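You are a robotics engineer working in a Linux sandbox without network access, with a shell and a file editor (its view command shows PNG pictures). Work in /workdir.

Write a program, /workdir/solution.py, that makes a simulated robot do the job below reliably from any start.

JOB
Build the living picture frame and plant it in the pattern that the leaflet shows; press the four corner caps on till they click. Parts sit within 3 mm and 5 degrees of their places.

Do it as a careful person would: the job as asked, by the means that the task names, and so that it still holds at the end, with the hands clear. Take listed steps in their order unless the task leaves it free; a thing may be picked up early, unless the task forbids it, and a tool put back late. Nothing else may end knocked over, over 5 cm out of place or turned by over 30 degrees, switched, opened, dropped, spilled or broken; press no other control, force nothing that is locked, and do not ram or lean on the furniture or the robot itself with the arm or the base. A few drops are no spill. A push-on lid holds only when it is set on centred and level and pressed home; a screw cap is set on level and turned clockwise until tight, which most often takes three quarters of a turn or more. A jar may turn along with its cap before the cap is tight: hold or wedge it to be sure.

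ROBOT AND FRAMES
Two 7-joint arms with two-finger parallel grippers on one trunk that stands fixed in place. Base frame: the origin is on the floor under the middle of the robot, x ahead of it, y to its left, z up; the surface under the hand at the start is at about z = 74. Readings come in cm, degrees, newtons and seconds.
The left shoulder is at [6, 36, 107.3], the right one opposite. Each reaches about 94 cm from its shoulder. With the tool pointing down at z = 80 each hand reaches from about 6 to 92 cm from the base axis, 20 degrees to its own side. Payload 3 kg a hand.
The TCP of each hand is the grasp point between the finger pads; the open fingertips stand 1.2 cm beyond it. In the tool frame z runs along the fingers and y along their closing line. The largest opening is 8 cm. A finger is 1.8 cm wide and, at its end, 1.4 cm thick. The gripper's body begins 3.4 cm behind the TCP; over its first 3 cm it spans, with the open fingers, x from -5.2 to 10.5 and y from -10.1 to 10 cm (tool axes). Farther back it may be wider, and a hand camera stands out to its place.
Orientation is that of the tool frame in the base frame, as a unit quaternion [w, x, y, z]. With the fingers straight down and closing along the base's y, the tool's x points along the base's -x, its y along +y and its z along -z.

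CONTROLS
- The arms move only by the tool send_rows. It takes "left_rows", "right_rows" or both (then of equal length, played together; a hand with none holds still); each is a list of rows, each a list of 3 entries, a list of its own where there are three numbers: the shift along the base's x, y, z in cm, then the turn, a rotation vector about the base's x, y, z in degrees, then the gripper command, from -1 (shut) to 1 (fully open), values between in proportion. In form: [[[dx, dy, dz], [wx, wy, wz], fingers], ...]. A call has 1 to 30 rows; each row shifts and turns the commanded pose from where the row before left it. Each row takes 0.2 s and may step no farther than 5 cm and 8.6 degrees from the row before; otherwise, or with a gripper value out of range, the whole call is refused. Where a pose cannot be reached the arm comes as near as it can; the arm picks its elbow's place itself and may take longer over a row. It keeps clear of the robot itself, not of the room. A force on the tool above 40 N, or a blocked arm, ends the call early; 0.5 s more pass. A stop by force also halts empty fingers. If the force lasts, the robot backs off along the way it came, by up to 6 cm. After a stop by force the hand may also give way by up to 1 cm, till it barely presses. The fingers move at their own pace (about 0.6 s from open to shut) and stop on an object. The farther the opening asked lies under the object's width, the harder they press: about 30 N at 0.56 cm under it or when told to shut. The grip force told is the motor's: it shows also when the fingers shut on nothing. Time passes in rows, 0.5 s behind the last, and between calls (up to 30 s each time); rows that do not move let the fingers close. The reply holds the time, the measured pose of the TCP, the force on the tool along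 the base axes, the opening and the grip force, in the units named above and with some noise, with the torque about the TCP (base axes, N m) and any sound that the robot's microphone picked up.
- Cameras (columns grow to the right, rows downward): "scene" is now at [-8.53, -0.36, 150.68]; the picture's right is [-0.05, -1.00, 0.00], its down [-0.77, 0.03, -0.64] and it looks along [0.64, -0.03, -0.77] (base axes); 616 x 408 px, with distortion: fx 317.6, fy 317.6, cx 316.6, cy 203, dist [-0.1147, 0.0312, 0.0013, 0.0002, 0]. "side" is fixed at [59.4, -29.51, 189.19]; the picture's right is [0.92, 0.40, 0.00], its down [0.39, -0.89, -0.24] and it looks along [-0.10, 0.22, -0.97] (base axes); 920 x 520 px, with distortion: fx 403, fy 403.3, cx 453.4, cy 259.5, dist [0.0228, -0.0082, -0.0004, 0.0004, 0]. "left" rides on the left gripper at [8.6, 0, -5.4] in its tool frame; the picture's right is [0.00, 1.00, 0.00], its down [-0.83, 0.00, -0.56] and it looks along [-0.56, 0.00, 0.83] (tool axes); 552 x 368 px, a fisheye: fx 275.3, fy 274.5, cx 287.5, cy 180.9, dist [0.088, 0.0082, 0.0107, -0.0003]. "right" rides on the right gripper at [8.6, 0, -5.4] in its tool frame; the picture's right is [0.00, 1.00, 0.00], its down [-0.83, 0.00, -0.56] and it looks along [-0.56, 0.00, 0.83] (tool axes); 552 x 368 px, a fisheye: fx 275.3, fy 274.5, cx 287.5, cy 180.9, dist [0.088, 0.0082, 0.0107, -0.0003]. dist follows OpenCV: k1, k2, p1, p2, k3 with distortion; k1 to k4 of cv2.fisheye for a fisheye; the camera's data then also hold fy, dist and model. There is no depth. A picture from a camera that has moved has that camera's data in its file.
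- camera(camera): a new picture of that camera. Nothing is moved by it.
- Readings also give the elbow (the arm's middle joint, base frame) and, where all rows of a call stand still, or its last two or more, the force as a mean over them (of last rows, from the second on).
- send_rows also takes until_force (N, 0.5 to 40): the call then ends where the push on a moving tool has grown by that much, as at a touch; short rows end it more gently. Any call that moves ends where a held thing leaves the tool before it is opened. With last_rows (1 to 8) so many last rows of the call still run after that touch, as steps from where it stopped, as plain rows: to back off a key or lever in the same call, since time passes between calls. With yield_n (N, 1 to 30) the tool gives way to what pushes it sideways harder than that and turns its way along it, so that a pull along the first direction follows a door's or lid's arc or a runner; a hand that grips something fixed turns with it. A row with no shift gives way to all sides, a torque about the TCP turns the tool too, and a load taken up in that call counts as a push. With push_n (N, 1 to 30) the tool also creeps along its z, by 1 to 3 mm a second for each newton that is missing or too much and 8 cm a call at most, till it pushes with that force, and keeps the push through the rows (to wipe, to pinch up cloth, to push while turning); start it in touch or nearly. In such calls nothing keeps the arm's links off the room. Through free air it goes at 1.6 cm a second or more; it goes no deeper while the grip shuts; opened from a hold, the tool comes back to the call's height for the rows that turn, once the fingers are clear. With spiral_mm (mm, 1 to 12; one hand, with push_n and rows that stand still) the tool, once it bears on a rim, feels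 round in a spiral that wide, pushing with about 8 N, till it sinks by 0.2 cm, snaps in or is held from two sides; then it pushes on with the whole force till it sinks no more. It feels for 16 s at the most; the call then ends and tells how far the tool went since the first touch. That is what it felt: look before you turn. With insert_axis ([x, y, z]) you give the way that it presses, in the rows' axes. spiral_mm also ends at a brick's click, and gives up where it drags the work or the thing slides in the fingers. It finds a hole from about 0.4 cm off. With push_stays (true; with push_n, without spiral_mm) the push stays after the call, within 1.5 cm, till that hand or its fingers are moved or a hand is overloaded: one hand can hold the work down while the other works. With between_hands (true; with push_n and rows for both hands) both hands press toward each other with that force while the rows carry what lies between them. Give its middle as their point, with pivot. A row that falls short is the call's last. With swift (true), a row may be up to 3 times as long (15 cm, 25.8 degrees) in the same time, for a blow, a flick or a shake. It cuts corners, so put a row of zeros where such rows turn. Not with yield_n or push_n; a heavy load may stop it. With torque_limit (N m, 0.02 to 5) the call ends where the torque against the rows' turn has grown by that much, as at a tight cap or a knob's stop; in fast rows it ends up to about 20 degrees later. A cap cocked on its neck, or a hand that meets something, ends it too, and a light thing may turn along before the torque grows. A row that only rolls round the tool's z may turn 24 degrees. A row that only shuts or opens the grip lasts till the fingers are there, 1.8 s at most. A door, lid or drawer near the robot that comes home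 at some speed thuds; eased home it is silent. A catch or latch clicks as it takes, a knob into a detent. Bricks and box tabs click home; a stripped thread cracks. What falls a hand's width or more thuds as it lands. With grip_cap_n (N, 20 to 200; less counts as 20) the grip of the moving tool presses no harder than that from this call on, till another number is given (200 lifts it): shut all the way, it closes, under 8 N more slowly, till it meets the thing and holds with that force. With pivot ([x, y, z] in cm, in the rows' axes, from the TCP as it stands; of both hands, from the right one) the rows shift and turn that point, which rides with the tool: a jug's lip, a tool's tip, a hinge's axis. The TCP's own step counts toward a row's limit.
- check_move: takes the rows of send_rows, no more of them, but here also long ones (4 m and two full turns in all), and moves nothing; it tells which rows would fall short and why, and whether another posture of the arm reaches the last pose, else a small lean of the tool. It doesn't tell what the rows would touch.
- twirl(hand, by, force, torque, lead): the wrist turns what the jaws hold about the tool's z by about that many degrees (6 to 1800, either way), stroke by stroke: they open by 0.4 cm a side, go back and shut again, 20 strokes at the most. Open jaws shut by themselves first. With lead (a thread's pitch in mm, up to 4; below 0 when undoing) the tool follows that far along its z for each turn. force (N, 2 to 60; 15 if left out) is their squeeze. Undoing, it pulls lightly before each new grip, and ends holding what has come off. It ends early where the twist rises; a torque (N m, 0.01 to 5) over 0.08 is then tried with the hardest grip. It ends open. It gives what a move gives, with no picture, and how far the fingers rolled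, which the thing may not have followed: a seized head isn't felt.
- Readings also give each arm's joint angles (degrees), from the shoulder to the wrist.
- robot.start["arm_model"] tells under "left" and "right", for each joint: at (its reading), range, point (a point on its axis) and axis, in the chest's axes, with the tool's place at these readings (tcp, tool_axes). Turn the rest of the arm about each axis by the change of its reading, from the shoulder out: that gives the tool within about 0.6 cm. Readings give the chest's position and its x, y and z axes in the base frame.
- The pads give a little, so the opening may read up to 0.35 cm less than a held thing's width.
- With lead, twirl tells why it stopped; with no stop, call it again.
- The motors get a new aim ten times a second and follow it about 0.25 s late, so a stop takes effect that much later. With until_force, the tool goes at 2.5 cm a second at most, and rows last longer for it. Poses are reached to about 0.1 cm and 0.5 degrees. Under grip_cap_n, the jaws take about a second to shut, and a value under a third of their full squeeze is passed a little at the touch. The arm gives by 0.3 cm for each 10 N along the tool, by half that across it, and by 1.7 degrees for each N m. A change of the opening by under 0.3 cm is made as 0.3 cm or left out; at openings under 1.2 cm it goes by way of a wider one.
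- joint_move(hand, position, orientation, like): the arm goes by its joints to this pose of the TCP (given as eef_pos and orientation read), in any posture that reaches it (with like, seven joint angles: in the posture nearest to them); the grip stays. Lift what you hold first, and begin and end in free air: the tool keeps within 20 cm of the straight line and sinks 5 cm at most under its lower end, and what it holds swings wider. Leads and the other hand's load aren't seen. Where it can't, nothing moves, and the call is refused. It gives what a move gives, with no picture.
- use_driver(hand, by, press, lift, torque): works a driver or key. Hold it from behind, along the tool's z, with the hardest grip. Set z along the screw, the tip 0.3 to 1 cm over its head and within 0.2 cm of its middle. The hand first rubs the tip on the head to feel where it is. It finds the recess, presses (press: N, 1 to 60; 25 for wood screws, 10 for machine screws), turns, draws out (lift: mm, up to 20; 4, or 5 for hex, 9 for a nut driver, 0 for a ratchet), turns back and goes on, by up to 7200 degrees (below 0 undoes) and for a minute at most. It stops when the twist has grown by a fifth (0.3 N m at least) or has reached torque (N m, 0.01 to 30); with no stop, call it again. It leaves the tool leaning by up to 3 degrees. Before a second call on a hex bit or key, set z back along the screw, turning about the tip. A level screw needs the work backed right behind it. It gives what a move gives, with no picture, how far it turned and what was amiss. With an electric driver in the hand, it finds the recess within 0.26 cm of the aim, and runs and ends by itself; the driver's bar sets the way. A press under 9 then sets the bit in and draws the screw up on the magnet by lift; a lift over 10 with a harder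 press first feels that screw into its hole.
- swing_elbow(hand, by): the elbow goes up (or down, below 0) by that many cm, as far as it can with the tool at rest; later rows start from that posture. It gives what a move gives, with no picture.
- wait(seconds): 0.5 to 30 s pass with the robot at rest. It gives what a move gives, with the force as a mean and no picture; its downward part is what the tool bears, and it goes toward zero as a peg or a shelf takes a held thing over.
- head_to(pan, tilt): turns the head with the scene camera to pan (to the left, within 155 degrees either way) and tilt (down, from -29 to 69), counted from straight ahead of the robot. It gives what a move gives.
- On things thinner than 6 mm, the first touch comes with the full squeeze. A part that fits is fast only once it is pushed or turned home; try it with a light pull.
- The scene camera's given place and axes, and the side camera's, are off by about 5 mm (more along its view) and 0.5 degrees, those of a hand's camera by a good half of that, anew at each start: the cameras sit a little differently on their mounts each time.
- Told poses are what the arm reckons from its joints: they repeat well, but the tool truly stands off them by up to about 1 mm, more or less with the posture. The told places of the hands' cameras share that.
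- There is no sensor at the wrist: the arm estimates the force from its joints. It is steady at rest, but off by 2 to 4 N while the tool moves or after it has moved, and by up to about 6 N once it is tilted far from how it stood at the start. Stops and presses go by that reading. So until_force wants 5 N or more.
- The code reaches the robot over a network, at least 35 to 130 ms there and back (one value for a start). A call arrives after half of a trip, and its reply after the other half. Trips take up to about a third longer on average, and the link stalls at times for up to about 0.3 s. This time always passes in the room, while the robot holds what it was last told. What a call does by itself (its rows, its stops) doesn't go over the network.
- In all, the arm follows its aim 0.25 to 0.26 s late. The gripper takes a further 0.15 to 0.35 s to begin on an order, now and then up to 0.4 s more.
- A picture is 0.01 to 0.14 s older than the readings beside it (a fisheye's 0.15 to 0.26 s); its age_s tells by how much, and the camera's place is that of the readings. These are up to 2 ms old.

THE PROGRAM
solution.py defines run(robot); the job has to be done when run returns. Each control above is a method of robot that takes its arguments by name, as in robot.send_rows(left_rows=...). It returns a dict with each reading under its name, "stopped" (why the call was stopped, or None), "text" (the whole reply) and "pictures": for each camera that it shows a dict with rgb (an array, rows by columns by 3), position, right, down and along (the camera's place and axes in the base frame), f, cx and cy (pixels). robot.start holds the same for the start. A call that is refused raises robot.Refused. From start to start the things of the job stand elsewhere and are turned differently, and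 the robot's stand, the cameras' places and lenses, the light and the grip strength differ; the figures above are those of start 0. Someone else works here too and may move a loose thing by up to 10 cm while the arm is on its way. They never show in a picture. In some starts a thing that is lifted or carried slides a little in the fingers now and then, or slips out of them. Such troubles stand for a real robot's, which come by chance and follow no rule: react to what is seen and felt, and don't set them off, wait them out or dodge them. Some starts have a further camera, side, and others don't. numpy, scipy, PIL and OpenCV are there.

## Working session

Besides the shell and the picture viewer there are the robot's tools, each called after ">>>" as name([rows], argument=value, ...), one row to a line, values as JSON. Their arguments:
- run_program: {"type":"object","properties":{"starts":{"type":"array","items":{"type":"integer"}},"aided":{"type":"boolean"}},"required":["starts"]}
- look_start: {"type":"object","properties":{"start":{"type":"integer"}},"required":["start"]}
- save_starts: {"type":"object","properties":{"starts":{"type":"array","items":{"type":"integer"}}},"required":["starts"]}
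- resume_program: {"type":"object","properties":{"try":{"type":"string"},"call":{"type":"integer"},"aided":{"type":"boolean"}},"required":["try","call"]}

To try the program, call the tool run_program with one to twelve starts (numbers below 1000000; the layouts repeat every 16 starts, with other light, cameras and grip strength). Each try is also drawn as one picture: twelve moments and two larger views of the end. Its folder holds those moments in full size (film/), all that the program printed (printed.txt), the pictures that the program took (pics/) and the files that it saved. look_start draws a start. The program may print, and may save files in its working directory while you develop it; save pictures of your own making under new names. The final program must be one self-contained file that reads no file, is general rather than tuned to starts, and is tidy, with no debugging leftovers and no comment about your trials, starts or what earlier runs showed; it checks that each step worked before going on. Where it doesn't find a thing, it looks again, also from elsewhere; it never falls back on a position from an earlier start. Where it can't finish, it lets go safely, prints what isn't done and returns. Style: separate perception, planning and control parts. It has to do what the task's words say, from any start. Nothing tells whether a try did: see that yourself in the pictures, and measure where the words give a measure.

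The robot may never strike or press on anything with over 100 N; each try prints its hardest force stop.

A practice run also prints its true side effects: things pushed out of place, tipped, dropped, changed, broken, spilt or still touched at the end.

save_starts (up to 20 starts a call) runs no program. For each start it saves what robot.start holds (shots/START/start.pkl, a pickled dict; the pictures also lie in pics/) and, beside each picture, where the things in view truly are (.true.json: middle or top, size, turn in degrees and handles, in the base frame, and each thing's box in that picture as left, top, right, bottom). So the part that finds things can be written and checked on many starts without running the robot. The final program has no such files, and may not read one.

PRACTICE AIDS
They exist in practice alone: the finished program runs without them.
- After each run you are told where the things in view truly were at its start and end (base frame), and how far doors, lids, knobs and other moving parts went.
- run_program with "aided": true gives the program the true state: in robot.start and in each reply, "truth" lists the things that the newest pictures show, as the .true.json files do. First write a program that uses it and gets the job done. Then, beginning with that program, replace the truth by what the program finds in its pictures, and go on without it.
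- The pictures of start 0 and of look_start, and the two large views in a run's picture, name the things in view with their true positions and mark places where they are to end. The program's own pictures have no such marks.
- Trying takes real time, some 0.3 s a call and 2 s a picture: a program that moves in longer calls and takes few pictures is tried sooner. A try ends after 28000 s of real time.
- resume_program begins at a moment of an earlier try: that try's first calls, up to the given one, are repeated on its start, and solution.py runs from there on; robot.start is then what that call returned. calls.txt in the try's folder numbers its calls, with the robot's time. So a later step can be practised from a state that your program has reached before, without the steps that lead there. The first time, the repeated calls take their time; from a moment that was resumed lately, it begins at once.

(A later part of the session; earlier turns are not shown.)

```bash
cd /workdir; cat src/45_find.py
```

```text
# ======================================================================
# Perception: finding the parts
# ======================================================================

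VOXEL = 0.4
FOUND = 0.55                      # the least support for a part that is taken as found
SURE = 0.68                       # and for one that no other kind of part could account for
THERE = 0.62                      # the least agreement for one that is expected
LOOSE = (1, 1, 1, 12, 12, 12)     # spreads of a part's pose: in any attitude,
RESTING = (1, 1, 0.05, 0.3, 0.3, 8)  # and flat on the ground


@dataclass(eq=False)
class Part:
    kind: Kind
    pose: np.ndarray
    plant: str = ""
    portrait: tuple = ()    # the last view of it before it was taken, and its pose then

    @property
    def boxes(self):
        return self.kind.solid.moved(self.pose)

    @property
    def place(self):
        return self.pose[:3, 3]

    @property
    def tilt(self):
        return self.lean_to(np.eye(4))

    def lean_to(self, pose):
        """The angle between the part's upward axis and that of another pose."""
        return angle_between(self.pose[:3, 2], pose[:3, 2])


def boxes_of(parts):
    return Boxes.union(part.boxes for part in parts)


def grounded(bench, kind, poses):
    poses = poses.copy()
    poses[..., 2, 3] = bench.ground(poses[..., :3, 3]) + kind.depth(poses)
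    return poses


def laid_flat(bench, kind, pose):
    """The nearest pose that lies flat on the ground."""
    upward = max([*pose[:3, :3].T, *-pose[:3, :3].T], key=lambda axis: axis[2])
    return grounded(bench, kind, turned_in_place(pose, swing(upward, Z)))


def levelled(bench, kind, pose):
    """The pose flat on the ground that this one is close to, or None."""
    flat, points = laid_flat(bench, kind, pose), kind.edges[:, 0]
    return flat if np.linalg.norm(carry(flat, points) - carry(pose, points), axis=1).max() < 0.85 else None


class Hull:
    """A block of space, carved by several views down to where parts may be."""

    def __init__(self, bench, views, low, high):
        self.bench, self.views, self.low = bench, views, np.r_[low, bench.level - 2.4]
        self.shape = np.ceil(np.r_[np.subtract(high, low), 10.5] / VOXEL).astype(int)
        self.points = (np.indices(self.shape).reshape(3, -1).T * VOXEL + self.low).astype(np.float32)
        self.above = self.points[:, 2] > bench.ground(self.points) - VOXEL / 2
        blocks = np.array_split(self.points, 16)
        self.lookups = [np.concatenate([self.pixels_of(view, block) for block in blocks]) for view in views]
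        self.seen = sum((lookup >= 0).astype(np.float32) for lookup in self.lookups)

    def pixels_of(self, view, points):
        """The index of the pixel that shows each point, or -1."""
        pixels = view.project(points)
        framed = view.frames(pixels)
        lookup = np.where(framed, np.round(pixels) @ (1, view.rgb.shape[1]), 0).astype(np.int32)
        clear = framed & view.unobstructed.ravel()[lookup] & ~self.bench.screen.hide(view.pose[:3, 3], points)
        return np.where(clear, lookup, -1)

    def poll(self, vote):
        """For each point, the mean over the views of a vote that is given per pixel."""
        total = sum(np.append(vote(view), 0).astype(np.float32)[lookup] for view, lookup in zip(self.views, self.lookups))
        return np.clip(total / np.maximum(self.seen, 2), -1, 1) * self.above

    def blurred(self, values, width):
        return uniform_filter(np.maximum(values, 0).reshape(self.shape), round(width / VOXEL)).ravel()

    def evidence(self, kind, known):
        """Near 1 where the views show this material unexplained, and below 0 where they see past."""
        alike = boxes_of(part for part in known if part.kind.materials == kind.materials)
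        if kind.materials == BOARD.materials:
            alike += BOARD.body.moved(self.bench.board) + self.bench.stands
        explained = alike.grown(0.1) + self.bench.screen
        return self.poll(lambda view: view.material(*kind.materials) * ~view.silhouette(explained)
                         - 2 * view.material(*BACKGROUND))

    def rate(self, evidence, kind, poses):
        """How well the evidence fills the part's body at each pose and ends round it."""
        points, weights = probes(kind)
        cells = np.clip(np.round((carry(poses, points) - self.low) / VOXEL).astype(int), 0, self.shape - 1)
        values = evidence.reshape(self.shape)[cells[..., 0], cells[..., 1], cells[..., 2]]
        return np.where(weights > 0, values, np.maximum(values, 0)) @ weights

    def propose(self, kind, known, random):
        """A few distinct poses that suit the evidence."""
        evidence = self.evidence(kind, known)
        seeds = np.flatnonzero(evidence > 0.3)
        seeds = seeds[~boxes_of(known).grown(0.3).contain(self.points[seeds])]
        if not len(seeds):
            return []
        count, odds = int(2000 * kind.half[0]), evidence[seeds].astype(float) ** 3
        places = self.points[random.choice(seeds, count, p=odds / odds.sum())]
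        rest, aloft = random.integers(len(kind.rests), size=count), random.random(count) < 0.4
        leans = aloft * random.normal(size=count) * 350 / (7 + kind.half[0])
        attitudes = turn(Z, random.uniform(0, 360, count)) @ turn(Y, leans) @ kind.rests[rest]
        poses = make_pose(attitudes[:, :3, :3], places)
        poses[~aloft] = grounded(self.bench, kind, poses[~aloft])
        rating = np.concatenate([self.rate(evidence, kind, block) for block in np.array_split(poses, count // 1000)])
        proposals = []
        for _ in range(12):
            best = rating.argmax()
            proposals.append(self.improve(evidence, kind, poses[best], random))
            near = np.linalg.norm(poses[:, :3, 3] - poses[best, :3, 3], axis=1) < 1.0 + 0.15 * kind.half[0]
            rating[near & (rest == rest[best])] = -np.inf
        proposals.sort(key=lambda entry: -entry[0])
        return [pose for value, pose in proposals[:6] if value > max(0.1, proposals[0][0] - 0.3)]

    def propose_under_leaves(self, plant, known, random):
        """Poses in any attitude for a plug that is caught on the frame, from where its leaves show."""
        soil = self.poll(lambda view: 2.5 * view.material("soil") + 1.5 * view.material(plant) - 1.5)
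        leaves = self.poll(lambda view: 1.5 * view.material(plant) - 0.5)
        near = np.flatnonzero(BOARD.body.grown((4, 4, 12)).moved(self.bench.board).contain(self.points))
        soil[near[boxes_of(known).grown(-0.2).contain(self.points[near])]] = -1
        free = near[~boxes_of(known).grown(0.3).contain(self.points[near])]
        crowns = self.blurred(leaves * np.isin(np.arange(len(leaves)), free), 2.0)
        attitudes = Rotation.from_quat(random.normal(size=(3000, 4))).as_matrix()
        poses = make_pose(attitudes, self.points[crowns.argmax()]) @ shift(0, 0, -CROWN_HEIGHT)
        rating, proposals = self.rate(soil, PLUG, poses), []
        while len(proposals) < 48 and crowns.max() > 0.15:
            proposals.append(poses[rating.argmax()])
            turns = rotation_vector((inverse(proposals[-1] @ PLUG.twins)[:, None] @ poses).reshape(-1, 4, 4))
            rating[(np.linalg.norm(turns, axis=1).reshape(PLUG.symmetry, -1) < 22).any(0)] = -np.inf
        return proposals

    def improve(self, evidence, kind, pose, random):
        reach = np.r_[0.3 + 0.06 * kind.half[0], 0.35, 0.35, 4, 20 / (2 + kind.half[0]), 40 / (2 + kind.half[0])]
        for scale in np.geomspace(1.3, 0.3, 8):
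            steps = random.normal(size=(80, 6)) * reach * scale * (random.random((80, 6)) < 0.6)
            steps[0] = 0
            trials = pose @ small_motion(steps)
            rating = self.rate(evidence, kind, trials)
            pose = trials[rating.argmax()]
        return rating.max(), pose


@cache
def probes(kind):
    """Points in and just round a part's body, weighted for and against."""
    points = np.random.default_rng(0).uniform(-1, 1, (4000, 3)) * (kind.half + 1.0)
    count = int(30 + 5 * kind.half[0])
    inside = points[kind.body.grown(-0.15).contain(points)][:count]
    around = points[kind.body.grown(1.0).contain(points) & ~kind.solid.grown(0.35).contain(points)][:count]
    return np.r_[inside, around], np.r_[np.full(len(inside), 1 / len(inside)), np.full(len(around), -0.7 / len(around))]


def best_views(kind, pose, views, blockers):
    """The views that show most of a part, and largest."""
    points = carry(pose, kind.edges[::5, 0])
    merit = np.array([view.shows(points, blockers).mean() / distance(view.pose, pose) for view in views])
    return [views[index] for index in np.argsort(-merit)[:5] if merit[index] > 0.25 * merit.max()]


def refine(bench, kind, guess, views, blockers):
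    """The support and the pose of a part near the guess; flat on the ground where the pictures allow that."""
    pose = fit_pose(kind, guess, views, LOOSE, (8, 5, 4), (3, 2), blockers)
    score, flat = support(kind, pose, views, blockers), levelled(bench, kind, pose)
    if flat is not None:
        flat = fit_pose(kind, flat, views, RESTING, (), (3, 2, 1.5), blockers)
        nearly_flat_cap = kind is CAP and angle_between(pose[:3, 2], flat[:3, 2]) < 15
        flat_score = support(kind, flat, views, blockers) + 0.04
        if nearly_flat_cap:
            return max(score, flat_score), flat
        if flat_score > score:
            return flat_score, flat
    return score, pose


def look_alikes(bench, kind, pose):
    """Other poses at about the same place, which a fit cannot reach by small steps."""
    if kind.is_slat:
        lift = shift(0, 0, (pose - grounded(bench, kind, pose))[2, 3])
        rolled = [lift @ grounded(bench, kind, pose @ turn(X, angle)) for angle in (90, 180, 270)]
        return rolled + [pose @ shift(along, 0, 0) for along in (-0.8, 0.8)]
    attitudes = [turn(Z, yaw) for yaw in range(0, 360 // kind.symmetry, 30)]
    if kind is CAP:
        attitudes += [turn(X, 180)] + [turn(Z, yaw) @ turn(X, 90) for yaw in range(0, 360, 30)]
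    return [pose @ turn(X, 180)] + [grounded(bench, kind, shift(pose[:3, 3]) @ attitude) for attitude in attitudes]


def best_fit(hull, kind, guesses, known):
    """The best part near one of the guesses that leaves the known ones room: its support, pose, views and blockers."""
    bodies, fits = Boxes.union(part.kind.body.moved(part.pose) for part in known), [(0.0, None, [], Boxes())]
    for guess in guesses:
        blockers = (boxes_of(known) + hull.bench.screen).near(guess[:3, 3], 25)
        if views := best_views(kind, guess, hull.views, blockers):
            score, pose = refine(hull.bench, kind, guess, views, blockers)
            if kind.body.clearance(bodies, pose[None])[0] > -0.5:
                fits.append((score, pose, views, blockers))
    return max(fits, key=lambda fit: fit[0])


def find_part(hull, kind, known, least, random):
    """One more part of this kind beyond the known ones, with at least this support; or None."""
    score, pose, views, blockers = best_fit(hull, kind, hull.propose(kind, known, random), known)
    if views:
        rivals = [refine(hull.bench, kind, guess, views, blockers) for guess in look_alikes(hull.bench, kind, pose)]
        score, pose = max([(score, pose), *rivals], key=lambda fit: fit[0])
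    return Part(kind, pose) if score > least else None


def find_caught_plug(hull, plant, known, random):
    """A plug with this plant that lies on the frame in any attitude, or None."""
    score, pose, _, _ = best_fit(hull, PLUG, hull.propose_under_leaves(plant, known, random), known)
    return Part(PLUG, pose, plant) if score > FOUND else None


def speck_drift(plug, before, after):
    """By how many pixels the specks in a held plug's soil have moved between two pictures of the hand's camera."""
    soil = after.silhouette(PLUG.body.grown(-0.2).moved(plug.pose)) & after.unobstructed
    first, second = before.specks(), after.specks()
    spots = cv2.goodFeaturesToTrack(first, 40, 0.02, 6, mask=cv2.erode(np.uint8(soil), np.ones((9, 9))))
    if spots is None:
        return np.inf
    matches = [cv2.matchTemplate(cv2.getRectSubPix(second, (31, 31), spot), cv2.getRectSubPix(first, (15, 15), spot),
                                 cv2.TM_CCOEFF_NORMED) for spot in spots[:, 0].tolist()]
    return np.median([np.hypot(*np.subtract(np.unravel_index(match.argmax(), match.shape), 8)) for match in matches])


def landing_error(plug, view, seat):
    """By how much a plug is shifted and turned against its seat, from the specks in its soil; 0 if they do not match."""
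    (before, pose), top, step, play = plug.portrait, shift(0, 0, PLUG.half[2]), 0.04, 12
    grid = plane_grid(pose @ top, 1.8, 1.8, step)
    bare = np.uint8(before.shows(grid.reshape(-1, 3), PLUG.crown.grown(-0.05).moved(pose))).reshape(grid.shape[:2])
    pattern, specks, results = sample(before.specks(), before.project(grid)), view.specks(), [(0.65, 0.0, 0)]
    for yaw in range(-8, 9, 2):
        grid = plane_grid(seat @ turn(Z, yaw) @ top, 1.8 + play * step, 1.8 + play * step, step)
        match = cv2.matchTemplate(sample(specks, view.project(grid)), pattern, cv2.TM_CCOEFF_NORMED, mask=bare)
        _, likeness, _, spot = cv2.minMaxLoc(np.nan_to_num(match))
        results.append((likeness, step * np.hypot(*np.subtract(spot, play)), abs(yaw)))
    return max(results)[1:]


def leaf_colour(plug, views, blockers):
    points = carry(plug.pose, np.concatenate([circle(0.8, 0, 0, z, 8) for z in (3.0, 3.6)]))
    colours = [sample(view.colours(), view.project(points[view.shows(points, blockers)]))
               for view in best_views(PLUG, plug.pose, views, blockers)]
    return np.median(np.concatenate([[(*GREY, 0)], *colours]), axis=0)
```

```bash
cd /workdir; cat src/50_scene.py
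```

```text
# ======================================================================
# Perception: keeping track of the parts
# ======================================================================

PLACE_LIMITS = (0.3, 5.0)   # how far from its slot a part may sit, in cm and degrees
LANDING_LIMITS = (0.24, 5.0)   # the same for a plug, less the error of measuring it in its cell
PLAY = 0.09   # a side is slid this far outwards on its pins, which leaves room for what goes between the sides


@dataclass(eq=False)
class Slot:
    """A place in the finished picture, in the board's frame, and the part that has been seen to sit there."""
    kind: Kind
    pose: np.ndarray
    plant: str = ""
    part: Part = None
    tried: bool = False
    fixes: int = 0
    retakes: int = 0
    home: bool = False      # a cap has clicked, a plug has landed in the middle of its cell

    @property
    def done(self):
        return self.part is not None and (self.home or self.kind.is_slat)

    def takes(self, part):
        return part.kind is self.kind and part.plant == self.plant

    @property
    def outwards(self):
        """For a side, the direction away from the board's middle; nothing for other parts."""
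        return unit(self.pose[:3, 3] * (1, 1, 0)) * (self.kind in (LONG_SIDE, SHORT_SIDE))

    @property
    def catches(self):
        """The heights over the seat at which the part might have stuck."""
        return (1.2, 2.2) if self.kind is PLUG else (0.0, 0.4, 0.9)

    @property
    def proof(self):
        """The least agreement and the least filling at which pictures are taken to show the part in this place."""
        return (0.72, 0.3) if self.kind.is_slat else (0.6, 0.6) if self.kind is PLUG else (0.5, 0.3)

    def misfit(self, board, pose):
        """How far a pose lies from this place, and by what angle it is turned."""
        offset = inverse(board @ self.pose) @ pose
        angles = np.linalg.norm(rotation_vector(offset @ self.kind.twins), axis=1)
        return np.linalg.norm(offset[:3, 3]), angle_between(offset[:3, 2], Z) if self.kind is CAP else angles.min()

    def holds(self, board, pose):
        """Whether a part at this pose sits here. A plug that is down in its cell has no room to sit otherwise."""
        return bool(np.less(self.misfit(board, pose), (0.8, 15) if self.kind is PLUG else PLACE_LIMITS).all())

    def __str__(self):
        return f"{self.plant} {self.kind.name} at x {self.pose[0, 3]:.1f}, y {self.pose[1, 3]:.1f} of the board".strip()


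def leaflet_steps(pattern):
    """The slots, step by step in the leaflet's order."""
    across = turn(Z, 90)
    return [
        [Slot(LONG_SIDE, shift(side * (PIN_X + PLAY), 0, LONG_SIDE.half[2]) @ across) for side in (1, -1)],
        [Slot(SHORT_SIDE, shift(0, side * (PIN_Y + PLAY), SHORT_SIDE.half[2])) for side in (1, -1)],
        [Slot(CAP, shift(x, y, FRAME_HEIGHT + CAP.half[2])) for x, y in PINS],
        [Slot(LONG_DIVIDER, shift(0, 0, LONG_DIVIDER.half[2] - GROOVE_DEPTH) @ across)],
        [Slot(SHORT_DIVIDER, shift(0, y, SHORT_DIVIDER.half[2])) for y in (0, CELL_PITCH, -CELL_PITCH)],
        [Slot(PLUG, shift(x, y, PLUG.half[2]), plant) for (x, y), plant in zip(CELLS, pattern)],
    ]


class Scene:
    """The bench, the parts that have been found on it and the slots that they have been put into."""

    def __init__(self, bench):
        self.bench = bench
        self.parts, self.pattern, self.steps, self.slots = [], [], [], []

    def adopt(self, pattern):
        self.pattern, self.steps = pattern, leaflet_steps(pattern)
        self.slots = [slot for step in self.steps for slot in step]

    @property
    def loose(self):
        return [part for part in self.parts if all(slot.part is not part for slot in self.slots)]

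    @property
    def open_slots(self):
        """What is left to do in the first step that is not finished."""
        return next((slots for step in self.steps if (slots := [slot for slot in step if not slot.done])), [])

    def missing(self, kind):
        return kind.count - sum(part.kind is kind for part in self.parts)

    @property
    def missing_plants(self):
        return list((Counter(self.pattern) - Counter(part.plant for part in self.parts)).elements())

    def seat(self, slot, part):
        slot.part, part.pose = part, self.bench.board @ slot.pose
        if part not in self.parts:
            self.parts.append(part)

    def move_board(self, board):
        self.bench.board = board
        for slot in self.slots:
            if slot.part:
                self.seat(slot, slot.part)

    def forget(self, part):
        self.parts = [other for other in self.parts if other is not part]
        for slot in self.slots:
            if slot.part is part:
                slot.part = None

    def blockers(self, without=None):
        """What may hide a part from a camera."""
        pins = BOARD.crown.moved(self.bench.board)
        return boxes_of(part for part in self.parts if part is not without) + self.bench.screen + pins

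    def things(self, without=None):
        """All that a camera may see in place of the bare mat."""
        return self.blockers(without) + BOARD.body.moved(self.bench.board) + self.bench.stands

    def obstacles(self, without=None):
        """What the hand must keep clear of. It may brush the leaves of loose plugs, and all to get at a toppled part."""
        brushed = self.parts if without and without.tilt > 30 else self.loose
        return self.bench.solids + Boxes.union(
            (part.kind.body + part.kind.crown.grown(-0.35 * (part in brushed))).moved(part.pose)
            for part in self.parts if part is not without)

    def search(self, views, low, high):
        """Brings the list of parts up to date between two corners."""
        for part in self.loose:
            if (part.place[:2] > low + 3).all() and (part.place[:2] < high - 3).all():
                self.confirm(part, views)
        self.review_slots(views)
        hull, random = Hull(self.bench, views, low, high), np.random.default_rng(len(views))
        for plant in self.missing_plants if any(slot.done for slot in self.slots) else ():
            if part := find_caught_plug(hull, plant, self.parts, random):
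                self.parts.append(part)
        for least, kind in itertools.product((SURE, FOUND), sorted(KINDS, key=lambda kind: -kind.half[0])):
            while self.missing(kind) and (part := find_part(hull, kind, self.parts, least, random)):
                self.parts.append(part)
        self.name_plugs(views)
        for slot, part in itertools.product(self.open_slots, self.loose):
            if not slot.part and slot.takes(part) and slot.holds(self.bench.board, part.pose):
                self.seat(slot, part)

    def confirm(self, part, views):
        """Drops a part that the views should show well but do not bear out."""
        blockers = self.blockers(part)
        near = [view for view in best_views(part.kind, part.pose, views, blockers) if distance(view.pose, part.pose) < 45]
        if len(near) > 1 and sum(Trace(part.kind, part.pose, view, blockers).outline.sum() for view in near) > 30:
            score, pose = refine(self.bench, part.kind, part.pose, near, blockers)
            if score < SURE and agreement(part.kind, pose, near, blockers) < 0.8:
                self.forget(part)
            elif small_size(inverse(part.pose) @ pose) > 0.3:
                part.pose = pose

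    def review_slots(self, views):
        """Looks whether a slat that nothing locks yet is still in its slot, and whether a missing part sits in one."""
        slots, board = self.open_slots, self.bench.board
        unlocked = [slot for slot in self.slots if slot.done and slot.kind.is_slat
                    and any(slot.kind.materials == other.kind.materials for other in slots)]
        for slot in unlocked + [slot for slot in slots if slot.tried and not slot.part]:
            part = slot.part or Part(slot.kind, board @ slot.pose, slot.plant)
            wanted = slot.part or sum(other.takes(part) for other in self.slots) > sum(map(slot.takes, self.parts))
            near = [view for view in views if distance(view.pose, part.pose) < 38 and view.shows(part.place[None])[0]]
            if wanted and len(near) > (2 if slot.part else 0):
                self.forget(part)
                if self.examine(slot, part, near, board):
                    self.seat(slot, part)

    def name_plugs(self, views):
        if new := [part for part in self.parts if part.kind is PLUG and not part.plant]:
            colours = [leaf_colour(plug, views, self.blockers(plug)) for plug in new]
            for plug, plant in zip(new, name_plants(colours, self.missing_plants)):
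                plug.plant = plant
                if not plant:
                    self.forget(plug)

    def track(self, part, view, cover=Boxes()):
        """Corrects a part's pose from a close picture; tells whether the part is still there."""
        kind, blockers = part.kind, (self.blockers(part) + cover).near(part.place, 20)
        flat = levelled(self.bench, kind, part.pose)
        resting = flat is not None and np.allclose(flat[2], part.pose[2], atol=0.06)
        spread = RESTING if resting else (0.6, 0.6, 0.15, *np.full(2, 14 / kind.half[0]), 6)
        fits = [fit_pose(kind, part.pose, [view], spread, (), (4, 3, 2), blockers)]
        fits += [fit_pose(kind, part.pose @ shift(along, 0, 0), [view], spread, (14, 8, 5), (4, 3, 2), blockers)
                 for along in ((0, -0.6, 0.6) if kind.is_slat else (0,))]
        if kind is CAP and len(Trace(kind, part.pose, view, blockers).points) > 25:
            fits += [fit_pose(kind, guess, [view], RESTING, (8, 5), (4, 3, 2), blockers)
                     for guess in look_alikes(self.bench, kind, fits[-1]) if part.lean_to(guess) > 25]
        scores = [agreement(kind, pose, [view], blockers) - 0.08 * distance(pose, part.pose)
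                  - 0.03 * (part.lean_to(pose) > 25) for pose in fits]
        if max(scores) < THERE:
            return False
        part.pose = fits[np.argmax(scores)]
        return True

    def stranger_near(self, point, view):
        """Whether the picture shows something on the mat round this point that no known part accounts for."""
        grid = plane_grid(shift(*point[:2], self.bench.ground(point)), 7.5, 7.5, 0.25)
        pixels = view.project(grid)
        known = view.silhouette(self.things().grown(0.7).near(point, 25))
        strange = view.material("red", "pale", "soil", "brass") * (view.unobstructed & ~known)
        patch = np.uint8(view.frames(pixels) & self.bench.on_mat(grid) & (sample(strange, pixels) > 0.6))
        return bool(cv2.erode(patch, np.ones((5, 5))).any())

    @property
    def assembly(self):
        """The board with the slats that sit on it, as one model."""
        built = [(BOARD, np.eye(4))] + [(slot.kind, slot.pose) for slot in self.slots if slot.part and slot.kind.is_slat]
        edges = np.concatenate([kind.edges @ pose[:3, :3].T + np.outer((1, 0, 0, 0), pose[:3, 3]) for kind, pose in built])
        body = Boxes.union(kind.body.moved(pose) for kind, pose in built)
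        return Kind("frame", ("pale", "red") if len(built) > 1 else ("pale",), 1, edges, body, (), 0.0, crown=BOARD.crown)

    def board_in(self, views, board, unsure=Boxes()):
        """The board's pose as close pictures have it, leaving an unsure region out; None if it is not about there."""
        model = self.assembly
        others = [part for part in self.parts if part in self.loose or not part.kind.is_slat]
        blockers = boxes_of(others).grown(0.25) + unsure
        fits = [fit_pose(model, board, views, (0.06, 0.06, 0.01, 0.02, 0.02, 0.12), (), (4, 3, 2), blockers),
                fit_pose(model, board, views, (0.4, 0.4, 0.01, 0.02, 0.02, 1.5), (), (9, 6, 4, 3, 2), blockers)]
        scores = np.array([agreement(model, pose, views, blockers) for pose in fits])
        return fits[np.argmax(scores + (0.1, 0))] if scores.max() > THERE else None

    def board_among(self, views, board):
        """The board's pose in pictures from several sides, wherever it has got to; or None."""
        model, level = self.assembly, board[2, 3]
        blockers = boxes_of(part for part in self.loose).grown(0.25)
        guesses = [board] + [raised(pose, level - pose[2, 3]) for pose in map(spot_board, views) if pose is not None]
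        fits = [fit_pose(model, guess, views, (2, 2, 0.01, 0.02, 0.02, 6), borders, (6, 4, 3, 2), blockers)
                for guess in guesses for borders in ((), (24, 14, 8))]
        best = max(fits, key=lambda pose: agreement(model, pose, views, blockers) - 0.01 * distance(pose, board))
        return self.board_in(views, best) if filling(model, best, views, blockers) > 0.4 else None

    def track_held(self, part, view, blockers, unturned=False):
        """Corrects the pose of a held part where the picture shows that it has moved between the pads.

        Mostly it stays as it is; else it rocks, or sinks and tips under its weight. A slide takes the most evidence.
        A slat that none of this accounts for is taken to hang down by its very end.
        """
        kind, blockers = part.kind, blockers.grown(-0.05).near(part.place, 15)
        pads = view.tool @ shift(0, 0, 0.3) @ turn(Y, np.degrees(np.arctan2(-view.tool[2, 0], -view.tool[2, 2])))
        in_pads, square, give = inverse(pads) @ part.pose, max(0.4, 1 / kind.half[0]), 0.4 if kind is CAP else 1.0
        roll, snug = max(square, kind.taper), (0.1 * give, 0.03, 0.07 * give)
        guesses = [(np.zeros(6), (*snug, square, max(square, 1), square), 0.1)]
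        guesses += [((0, 0, 0, a * roll, b * roll, 0), (*snug, roll, roll, square), 0.065)
                    for a, b in ((0, 0), (1, 0), (-1, 0), (0, 1), (0, -1)) if kind.taper]
        guesses += [((0, 0, sink * give, 0, 0, 0), (0.04, 0.03, 0.3, roll, 4, square), 0.06)
                    for sink in (0.3, 0.7, 1.1, 1.5)]
        guesses += [((slide * give, 0, sink * give, 0, tip, 0), (0.3 * give, 0.03, 0.4, roll, 5, square), 0.0)
                    for slide, tip in ((0.6, 0), (-0.6, 0), (0, 8), (0, -8), (0, 18), (0, -18)) for sink in (0.1, 0.8)]
        fits = []
        for motion, spread, credit in [(np.zeros(6), (*snug, 0.01, 0.01, square), 0.1)] if unturned else guesses:
            borders, edges = ((14, 7), (6, 3, 2)) if motion[2] else ((), (5, 3, 2))
            pose = fit_pose(kind, pads @ small_motion(motion) @ in_pads, [view], spread, borders, edges, blockers, pads)
            moved = inverse(pads) @ pose @ inverse(in_pads)
            doubt = 0.02 * small_size(moved) + np.minimum(0.25 * np.abs([moved[0, 3], min(moved[2, 3], 0)]), 0.1).sum()
            fits.append((agreement(kind, pose, [view], blockers) + credit - doubt, pose))
        score, pose = max(fits, key=lambda fit: fit[0])
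        if score > (0.68 if kind.is_slat else 0.5):
            part.pose = pose
        elif kind.is_slat:
            side, along = np.copysign(1, in_pads[0, 3]), in_pads[:3, 0]
            down = unit(Z + 0.15 * side * X)
            upended = swing(along * np.copysign(1, along[0] * side), down) @ in_pads
            part.pose = pads @ make_pose(upended[:3, :3], down * kind.half[0])

    def examine(self, slot, part, views, board):
        """Whether the pictures show the part sitting in the slot; its pose is set to their best fit."""
        kind, blockers = slot.kind, self.blockers(part).grown(-0.05) + BOARD.body.grown(-0.05).moved(board)
        seat = board @ slot.pose
        spread = (0.3, 0.3, 0.3, *np.full(3, max(1.5, 8 / kind.half[0])))
        guesses = [(0.0, (0.12, 0.12, 0.03, 0.5, 0.5, 2), 0.12)] + [(rise, spread, 0.0) for rise in slot.catches]
        fits = [fit_pose(kind, raised(seat, rise), views, spread, (), (5, 3, 2), blockers) for rise, spread, _ in guesses]
        scores = [agreement(kind, pose, views, blockers) + guess[2] for pose, guess in zip(fits, guesses)]
        part.pose = fits[np.argmax(scores)]
        plant = name_plants([leaf_colour(Part(PLUG, seat), views, Boxes())], PLANTS)[0] if kind is PLUG else ""
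        shown = [measure(kind, part.pose, views, blockers) for measure in (agreement, filling)]
        planted = plant == slot.plant and baldness(kind, seat, views, blockers) < 0.34
        return np.greater(shown, slot.proof).all() and planted and slot.holds(board, part.pose)
```

```bash
cd /workdir; sed -n 1,270p src/60_plan.py
```

```text
# ======================================================================
# Planning
# ======================================================================

HOVER = 6.5             # how far the open hand stays back from a part for the last look
CARRY_LEVEL = 6.8       # of a carried part's lowest point, over the board
PLUG_DROPS = (2.5, 2.9, 3.3)  # the fingers fit neither into a cell nor between plants: a plug is let go from here
LEAST_GAP = 0.1
HANDS_APART = 1.0
FIXES_PER_SLOT = 3
DETOUR = 9.0            # the cost of moving a part once more
# The tilts from which a cap or a plug that is let go topples the right way, and what speaks against each.
TO_ITS_SIDE, TO_ITS_FOOT = {90: 0.0, 100: 0.8, 110: 5.0}, {0: 0.0, 10: 0.8, 20: 1.6, 30: 2.4}


def tool_attitude(yaw, pitch=0.0):
    return turn(Z, yaw) @ turn(Y, pitch) @ POINTING_DOWN


def drawn_back(poses, length=HOVER):
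    return poses @ shift(0, 0, -length)


class Reach:
    """What one arm can do, by a simple model in which its elbow stands over the line from shoulder to wrist."""
    UPPER_ARM, FOREARM, WRIST_OFFSET, HAND = 32.7, 39.3, 8.8, 20.7

    def __init__(self, shoulder):
        self.shoulder, self.side = np.asarray(shoulder, float), np.sign(shoulder[1])
        self.setbacks = []      # tool poses that did not work out

    def yaw_and_roll(self, poses):
        """The tool's yaw, counted so that the arm can follow it, and the roll that it asks of the wrist."""
        out = drawn_back(poses, self.HAND)[..., :3, 3] - self.shoulder
        bearing = np.degrees(np.arctan2(out[..., 1], out[..., 0]))
        axes = poses @ POINTING_DOWN.T
        yaw = np.degrees(np.arctan2(axes[..., 1, 0] - axes[..., 0, 1], axes[..., 0, 0] + axes[..., 1, 1]))
        roll = (yaw - bearing + 45 * self.side + 180) % 360 - 180 - 45 * self.side
        return bearing + roll, roll

    def posture(self, poses):
        """How far the wrist is from the shoulder, how steeply the upper arm rises, and how far the wrist bends down."""
        out, axis = drawn_back(poses, self.HAND)[..., :3, 3] - self.shoulder, poses[..., :3, 2]
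        wrist = out - self.WRIST_OFFSET * unit(out - axis * (out * axis).sum(-1, keepdims=True))
        stretch, slope = np.linalg.norm(wrist, axis=-1), 90 - angle_between(wrist, Z)
        at_shoulder, at_wrist = (np.degrees(np.arccos(np.clip((a * a + stretch ** 2 - b * b) / (2 * a * stretch), -1, 1)))
                                 for a, b in itertools.permutations((self.UPPER_ARM, self.FOREARM)))
        dip = np.degrees(np.arctan2(-axis[..., 2], (axis * unit(wrist * (1, 1, 0))).sum(-1)))
        return stretch, slope + at_shoulder, dip + slope - at_wrist - 12

    def strain(self, poses):
        """A cost for each tool pose, endless where the arm cannot take it or its elbow would swing out behind."""
        stretch, rise, bend = self.posture(poses)
        roll, tilt = self.yaw_and_roll(poses)[1], angle_between(poses[..., :3, 2], -Z)
        twist = np.abs(roll + 45 * self.side)
        excesses = ((stretch - np.clip(stretch, 28, 65)) / 3.5, roll / 140, tilt / 25, np.maximum(twist - 120, 0) / 20,
                    np.maximum(rise - 88, 0) / 6, np.minimum(bend - 8, 0) / 12)
        cost = np.square(excesses).sum(0)
        for setback in self.setbacks:
            cost += 2 * np.exp(-np.square((poses - setback)[..., :3, :] / (0.4, 0.4, 0.4, 2.0)).sum((-2, -1)))
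        possible = (stretch > 23.5) & (stretch < 70.8) & (twist < 152) & (tilt < 56) & (rise < 104) & (bend > -25)
        return np.where(possible, cost, np.inf)

    def sweep(self, waypoints):
        """Closely spaced poses along straight lines through the waypoints."""
        yaws = self.yaw_and_roll(np.array(waypoints))[0]
        states = np.array([np.r_[pose[:3, 3], rotation_vector(pose @ inverse(tool_attitude(yaw))), yaw]
                           for pose, yaw in zip(waypoints, yaws)])
        dense = [states[:1]]
        for start, end in zip(states, states[1:]):
            count = int(max(np.linalg.norm((end - start)[:3]), np.linalg.norm((end - start)[3:]) / 3)) + 1
            dense.append(np.linspace(start, end, count + 1)[1:])
        dense = np.concatenate(dense)
        return small_motion(dense[:, :6]) @ tool_attitude(dense[:, 6])


def find_route(reach, start, goal, body, obstacles, inner_x):
    """A free path for the hand and its load: straight, over the top, or round by the robot's side."""
    top = max(start[2, 3], goal[2, 3])
    for rise, inward in [(None, False), *itertools.product((0, 3, 7), (False, True)), (14, True), (22, False)]:
        via = [] if rise is None else [raised(pose, top + rise - pose[2, 3]) for pose in (start, goal)]
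        if inward:
            via[1:1] = [shift(min(inner_x - pose[0, 3], 0), 0, 0) @ pose for pose in via]
        path = reach.sweep([start, *via, goal])
        gaps = body.clearance(obstacles, path, 2.5)
        wanted = np.ones(len(path))     # the gap, which may be less near either end and straight over it
        for end in (0, -1):
            away = path[:, :3, 3] - path[end, :3, 3]
            wanted = np.min([wanted, gaps[end] - 0.15 + np.linalg.norm(away, axis=1) / 4,
                             LEAST_GAP + np.linalg.norm(away[:, :2], axis=1) / 4], axis=0)
        strain = reach.strain(path)
        if (gaps >= wanted).all() and (np.isfinite(strain).all() or not np.isfinite(strain[0])):
            return path
    return None


def carrying_pose(arm, tool, level):
    """The pose over this one at which the load clears everything, even if it should slide and tip in the fingers."""
    corners = arm.load.kind.solid.corners().reshape(-1, 3)
    held = carry(inverse(arm.grasp), corners)
    sag = min(0.7 + 0.4 * np.abs(held[:, 0]).max(), 6.0)
    poses = [raised(tool, level + CARRY_LEVEL + room - carry(tool, held)[:, 2].min()) for room in (sag, sag / 2, 0)]
    return min(poses, key=lambda pose: max(arm.reach.strain(pose), 6))


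def showing_pose(arm, tool, things):
    """A pose near this one at which the hand's camera has the bare mat behind the near end of a held slat."""
    held = carry(inverse(arm.grasp), arm.load.kind.edges[:, 0])
    end = held[held[:, 0] > held[:, 0].max() - 2.2]
    marks = np.concatenate([end + X * slide for slide in (-1, 1)])
    eye, options = CAMERA_MOUNT[:3, 3], []
    for ahead, aside in itertools.product(range(0, 13, 2), (0, -3, 3)):
        pose = shift((ahead * tool[:3, 0] + aside * tool[:3, 1]) * (1, 1, 0)) @ tool
        busy = things.hide(carry(pose, eye), carry(pose, eye + 40 * unit(marks - eye))).mean()
        options.append((6 * busy + 0.05 * (ahead + abs(aside)) + 0.5 * max(arm.reach.strain(pose), 4), pose))
    return min(options, key=lambda option: option[0])[1]


def vantage(reach, target, span, yaw, pitch, obstacles):
    """A tool pose whose camera looks at the target from about this direction and distance, or None."""
    for extra, turned, lowered in sorted(itertools.product((0, 4, 9), (1, 0.6, 0.2), (0, 10, 20, 30, 40)),
                                         key=lambda change: 2 * change[0] + 50 * (1 - change[1]) + change[2]):
        camera = make_pose((tool_attitude(yaw * turned, pitch - lowered) @ CAMERA_MOUNT)[:3, :3], target)
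        pose = drawn_back(camera, span + extra) @ inverse(CAMERA_MOUNT)
        if reach.strain(pose) < 7 and hand_boxes(8.0).clearance(obstacles, pose[None])[0] > 1.5:
            return pose
    return None


@dataclass(eq=False)
class Grips:
    """The ways to hold a part across one of its widths: tool poses in its frame, and what speaks against each."""
    width: float
    tools: np.ndarray
    costs: np.ndarray
    slack: float = 0.0      # for a hold on leaves rather than on flat faces: how much narrower it may turn out


@cache
def grips_of(kind):
    closings = [[Y]] if kind is PLUG else [[Y], [Z, -Z]]
    return [grips_across(kind, axes) for axes in closings]


def grips_across(kind, closings):
    width = 2 * kind.half @ np.abs(closings[0])
    count = int((kind.half[0] - 0.9) / 0.7)
    offsets = 0.7 * np.arange(-count, count + 1) if kind.is_slat else np.arange(-2, 3) * 0.3 * kind.half[0] ** 0.5
    tools, costs = [], []
    for closing, lean, (rank, bite) in itertools.product(closings, range(0, 360, 10), enumerate(kind.bites)):
        approach = carry(turn(closing, lean), X)
        if abs(approach[0]) > (0.7 if kind.is_slat else 0.0 if closing[2] else 1.0) + 1e-6:
            continue
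        surface = np.min(kind.half / np.maximum(np.abs(approach), 1e-6))
        axes = np.array([np.cross(closing, approach), closing, approach]).T
        sideways, reluctance = (X, 0.2) if kind.is_slat else (axes[:, 0], 4.0)
        for offset in offsets:
            tools.append(make_pose(axes, offset * sideways + approach * (bite - FINGERTIP - surface)))
            costs.append(0.5 * rank + reluctance * offset ** 2 / kind.half[0])
    tools, costs = np.array(tools), np.array(costs)
    pads = [plane_grid(shift(0, side * (width / 2 - 0.3), 0.3) @ turn(X, 90), 0.8, 0.8, 0.2).reshape(-1, 3)
            for side in (-1, 1)]
    contact = np.min([(kind.bearing or kind.body).contain(carry(tools, pad).reshape(-1, 3)).reshape(len(tools), -1).mean(1)
                      for pad in pads], axis=0)
    near_end = carry(inverse(tools), kind.body.corners().reshape(-1, 3))[..., 0].max(1)
    costs += 1.0 - contact / contact.max() + 4.0 * (near_end > 8.35) + 0.4 * (kind.is_slat & (near_end < 5))
    keep = (contact > 0.3 * contact.max()) & ((PALM + CAMERA_BODY).clearance(kind.solid, tools) > 0.15)
    return Grips(width, tools[keep], costs[keep])


def seating_grips(kind):
    """The grips for putting a part into its slot. A plug is dropped in, so the hand must not lean much over it."""
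    if kind is not PLUG:
        return grips_of(kind)
    (grips,) = grips_of(kind)
    steep = angle_between(grips.tools[:, :3, 2], -Z) < 25
    return [Grips(grips.width, grips.tools[steep], grips.costs[steep])]


def shoulder_grips(bench, cap):
    """Ways to lift a cap that barely shows over the mat's edge, with the lowest corner of the pads."""
    leans = np.arange(-40, 41, 5)
    over_mat = carry(inverse(bench.site), cap.place)[2] + BOARD_THICKNESS
    heights = LEAST_GAP + 0.04 + 0.15 * np.abs(np.sin(np.radians(leans))) - over_mat
    tools = [shift(0, 0, height) @ tool_attitude(0, lean) @ shift(0.75 * np.sign(lean), 0, -FINGERTIP)
             for lean, height in zip(leans, heights)]
    return Grips(2 * CAP.half[1], np.array(tools), np.full(len(tools), 5.0))


def corner_grips():
    """Ways to lift a plug that lies on its side in the mouth of a cell: by a corner of its soil, past the leaves."""
    tools = [turn(Z, 45) @ shift(2.75, 0, 0) @ turn(Z, lean) @ turn(Y, -90) @ turn(Z, roll) @ shift(0, 0, 0.9 - FINGERTIP)
             for lean in range(-30, 31, 10) for roll in (90, -90)]
    return Grips(2 * PLUG.half[2], np.array(tools), np.full(len(tools), 5.0))


def level_twins(kind, pose):
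    """The two of a pose's like attitudes in which fingers that close along its y are most nearly level."""
    return sorted(pose @ kind.twins, key=lambda twin: abs(twin[2, 1]))[:2]


def crown_grips(plug):
    """Ways to lift a plug by its plant, for one so far down in a cell that the fingers cannot get at its soil."""
    ways = itertools.product(range(0, 360, 15), range(-30, 31, 15), range(-20, 21, 10), (0.4, 0.85))
    yaws, leans, rolls, backs = np.array(list(ways)).T
    tools = tool_attitude(yaws, leans) @ turn(X, rolls) @ make_pose(place=np.outer(backs, -Z))
    tools = inverse(level_twins(PLUG, plug.pose)[0]) @ shift(carry(plug.pose, Z * CROWN_HEIGHT)) @ tools
    askew = np.abs(tools[:, 2, 1])
    return Grips(3.7, tools[askew < 0.25], (12 + backs + 6 * askew + np.abs(rolls) / 20)[askew < 0.25], slack=1.0)


@dataclass(eq=False)
class Leg:
    """One hand's share in moving a part: how it holds the part, and where it takes it."""
    arm: "Arm"
    grasp: np.ndarray
    grips: Grips
    opening: float
    goal: np.ndarray
    cost: float
    skew: float = 0.0

    def tool_at(self, part):
        return part.pose @ turn(X, self.skew) @ self.grasp


def release_opening(kind, width):
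    return width + (0.3 if kind is PLUG else 0.9)


def rate_grips(reach, grips, poses, opening, obstacles):
    """For each pose of a part and each grip, what it costs to have the hand there and to come and go."""
    tools = poses[:, None] @ grips.tools
    stages = (tools, drawn_back(tools), raised(tools, HOVER))
    costs, downward = np.full(tools.shape[:2], np.inf), tools[..., 2, 2] < -0.5
    costs[downward] = np.max([reach.strain(stage[downward]) for stage in stages], axis=0)
    near, hand = obstacles.near(poses[:, :3, 3].mean(0), 45), hand_boxes(opening)
    for stage in stages:
        fit = np.isfinite(costs)
        gaps = hand.clearance(near, stage[fit], 1.0)
        costs[fit] += np.where(gaps > LEAST_GAP, 0.25 / (np.abs(gaps) + 0.15) - 0.25 / 1.15, np.inf)
    return costs


def pick_options(arm, part, grips, obstacles):
    """For each grip: the cost of taking the part so, the twin of its pose that is meant, and the opening.

    A slat at the end of the arm's reach is taken askew; the closing fingers then tip it a little.
    """
    kind = part.kind
    ways = [(0, 2.2, 0.0), (0, 1.3, 0.4), (0, 0.7, 1.2)]
    if kind.is_slat and np.linalg.norm((part.place - arm.reach.shoulder)[:2]) > 76:
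        ways += [(skew, 3.0, abs(skew) / 6) for skew in (-20, -14, -8, 8, 14, 20)]
    skews, margins, _ = np.array(ways).T
    eyes = (drawn_back((part.pose @ kind.twins)[:, None] @ grips.tools) @ CAMERA_MOUNT)[..., :3, 3]
    near, marks = obstacles.near(part.place, 20), carry(part.pose, rectangle(*0.7 * kind.half[:2], 0))
    unseen = sum(near.hide(mark, eyes.reshape(-1, 3)) for mark in marks).reshape(eyes.shape[:2])
    costs = np.concatenate([rate_grips(arm.reach, grips, part.pose @ turn(X, skew) @ kind.twins,
                                       grips.width + margin, obstacles) + extra + unseen for skew, margin, extra in ways])
    way, twin = np.divmod(costs.argmin(0), kind.symmetry)
    return costs.min(0) + grips.costs, kind.twins[twin], grips.width + margins[way], skews[way]


def place_options(arm, kind, grips, goals, obstacles):
    """For each grip: the cost of setting the part down so, and the goal that suits it."""
    poses, extras = map(np.array, zip(*goals))
    costs = rate_grips(arm.reach, grips, poses, release_opening(kind, grips.width), obstacles) + extras[:, None]
    return costs.min(0), poses[costs.argmin(0)]
```

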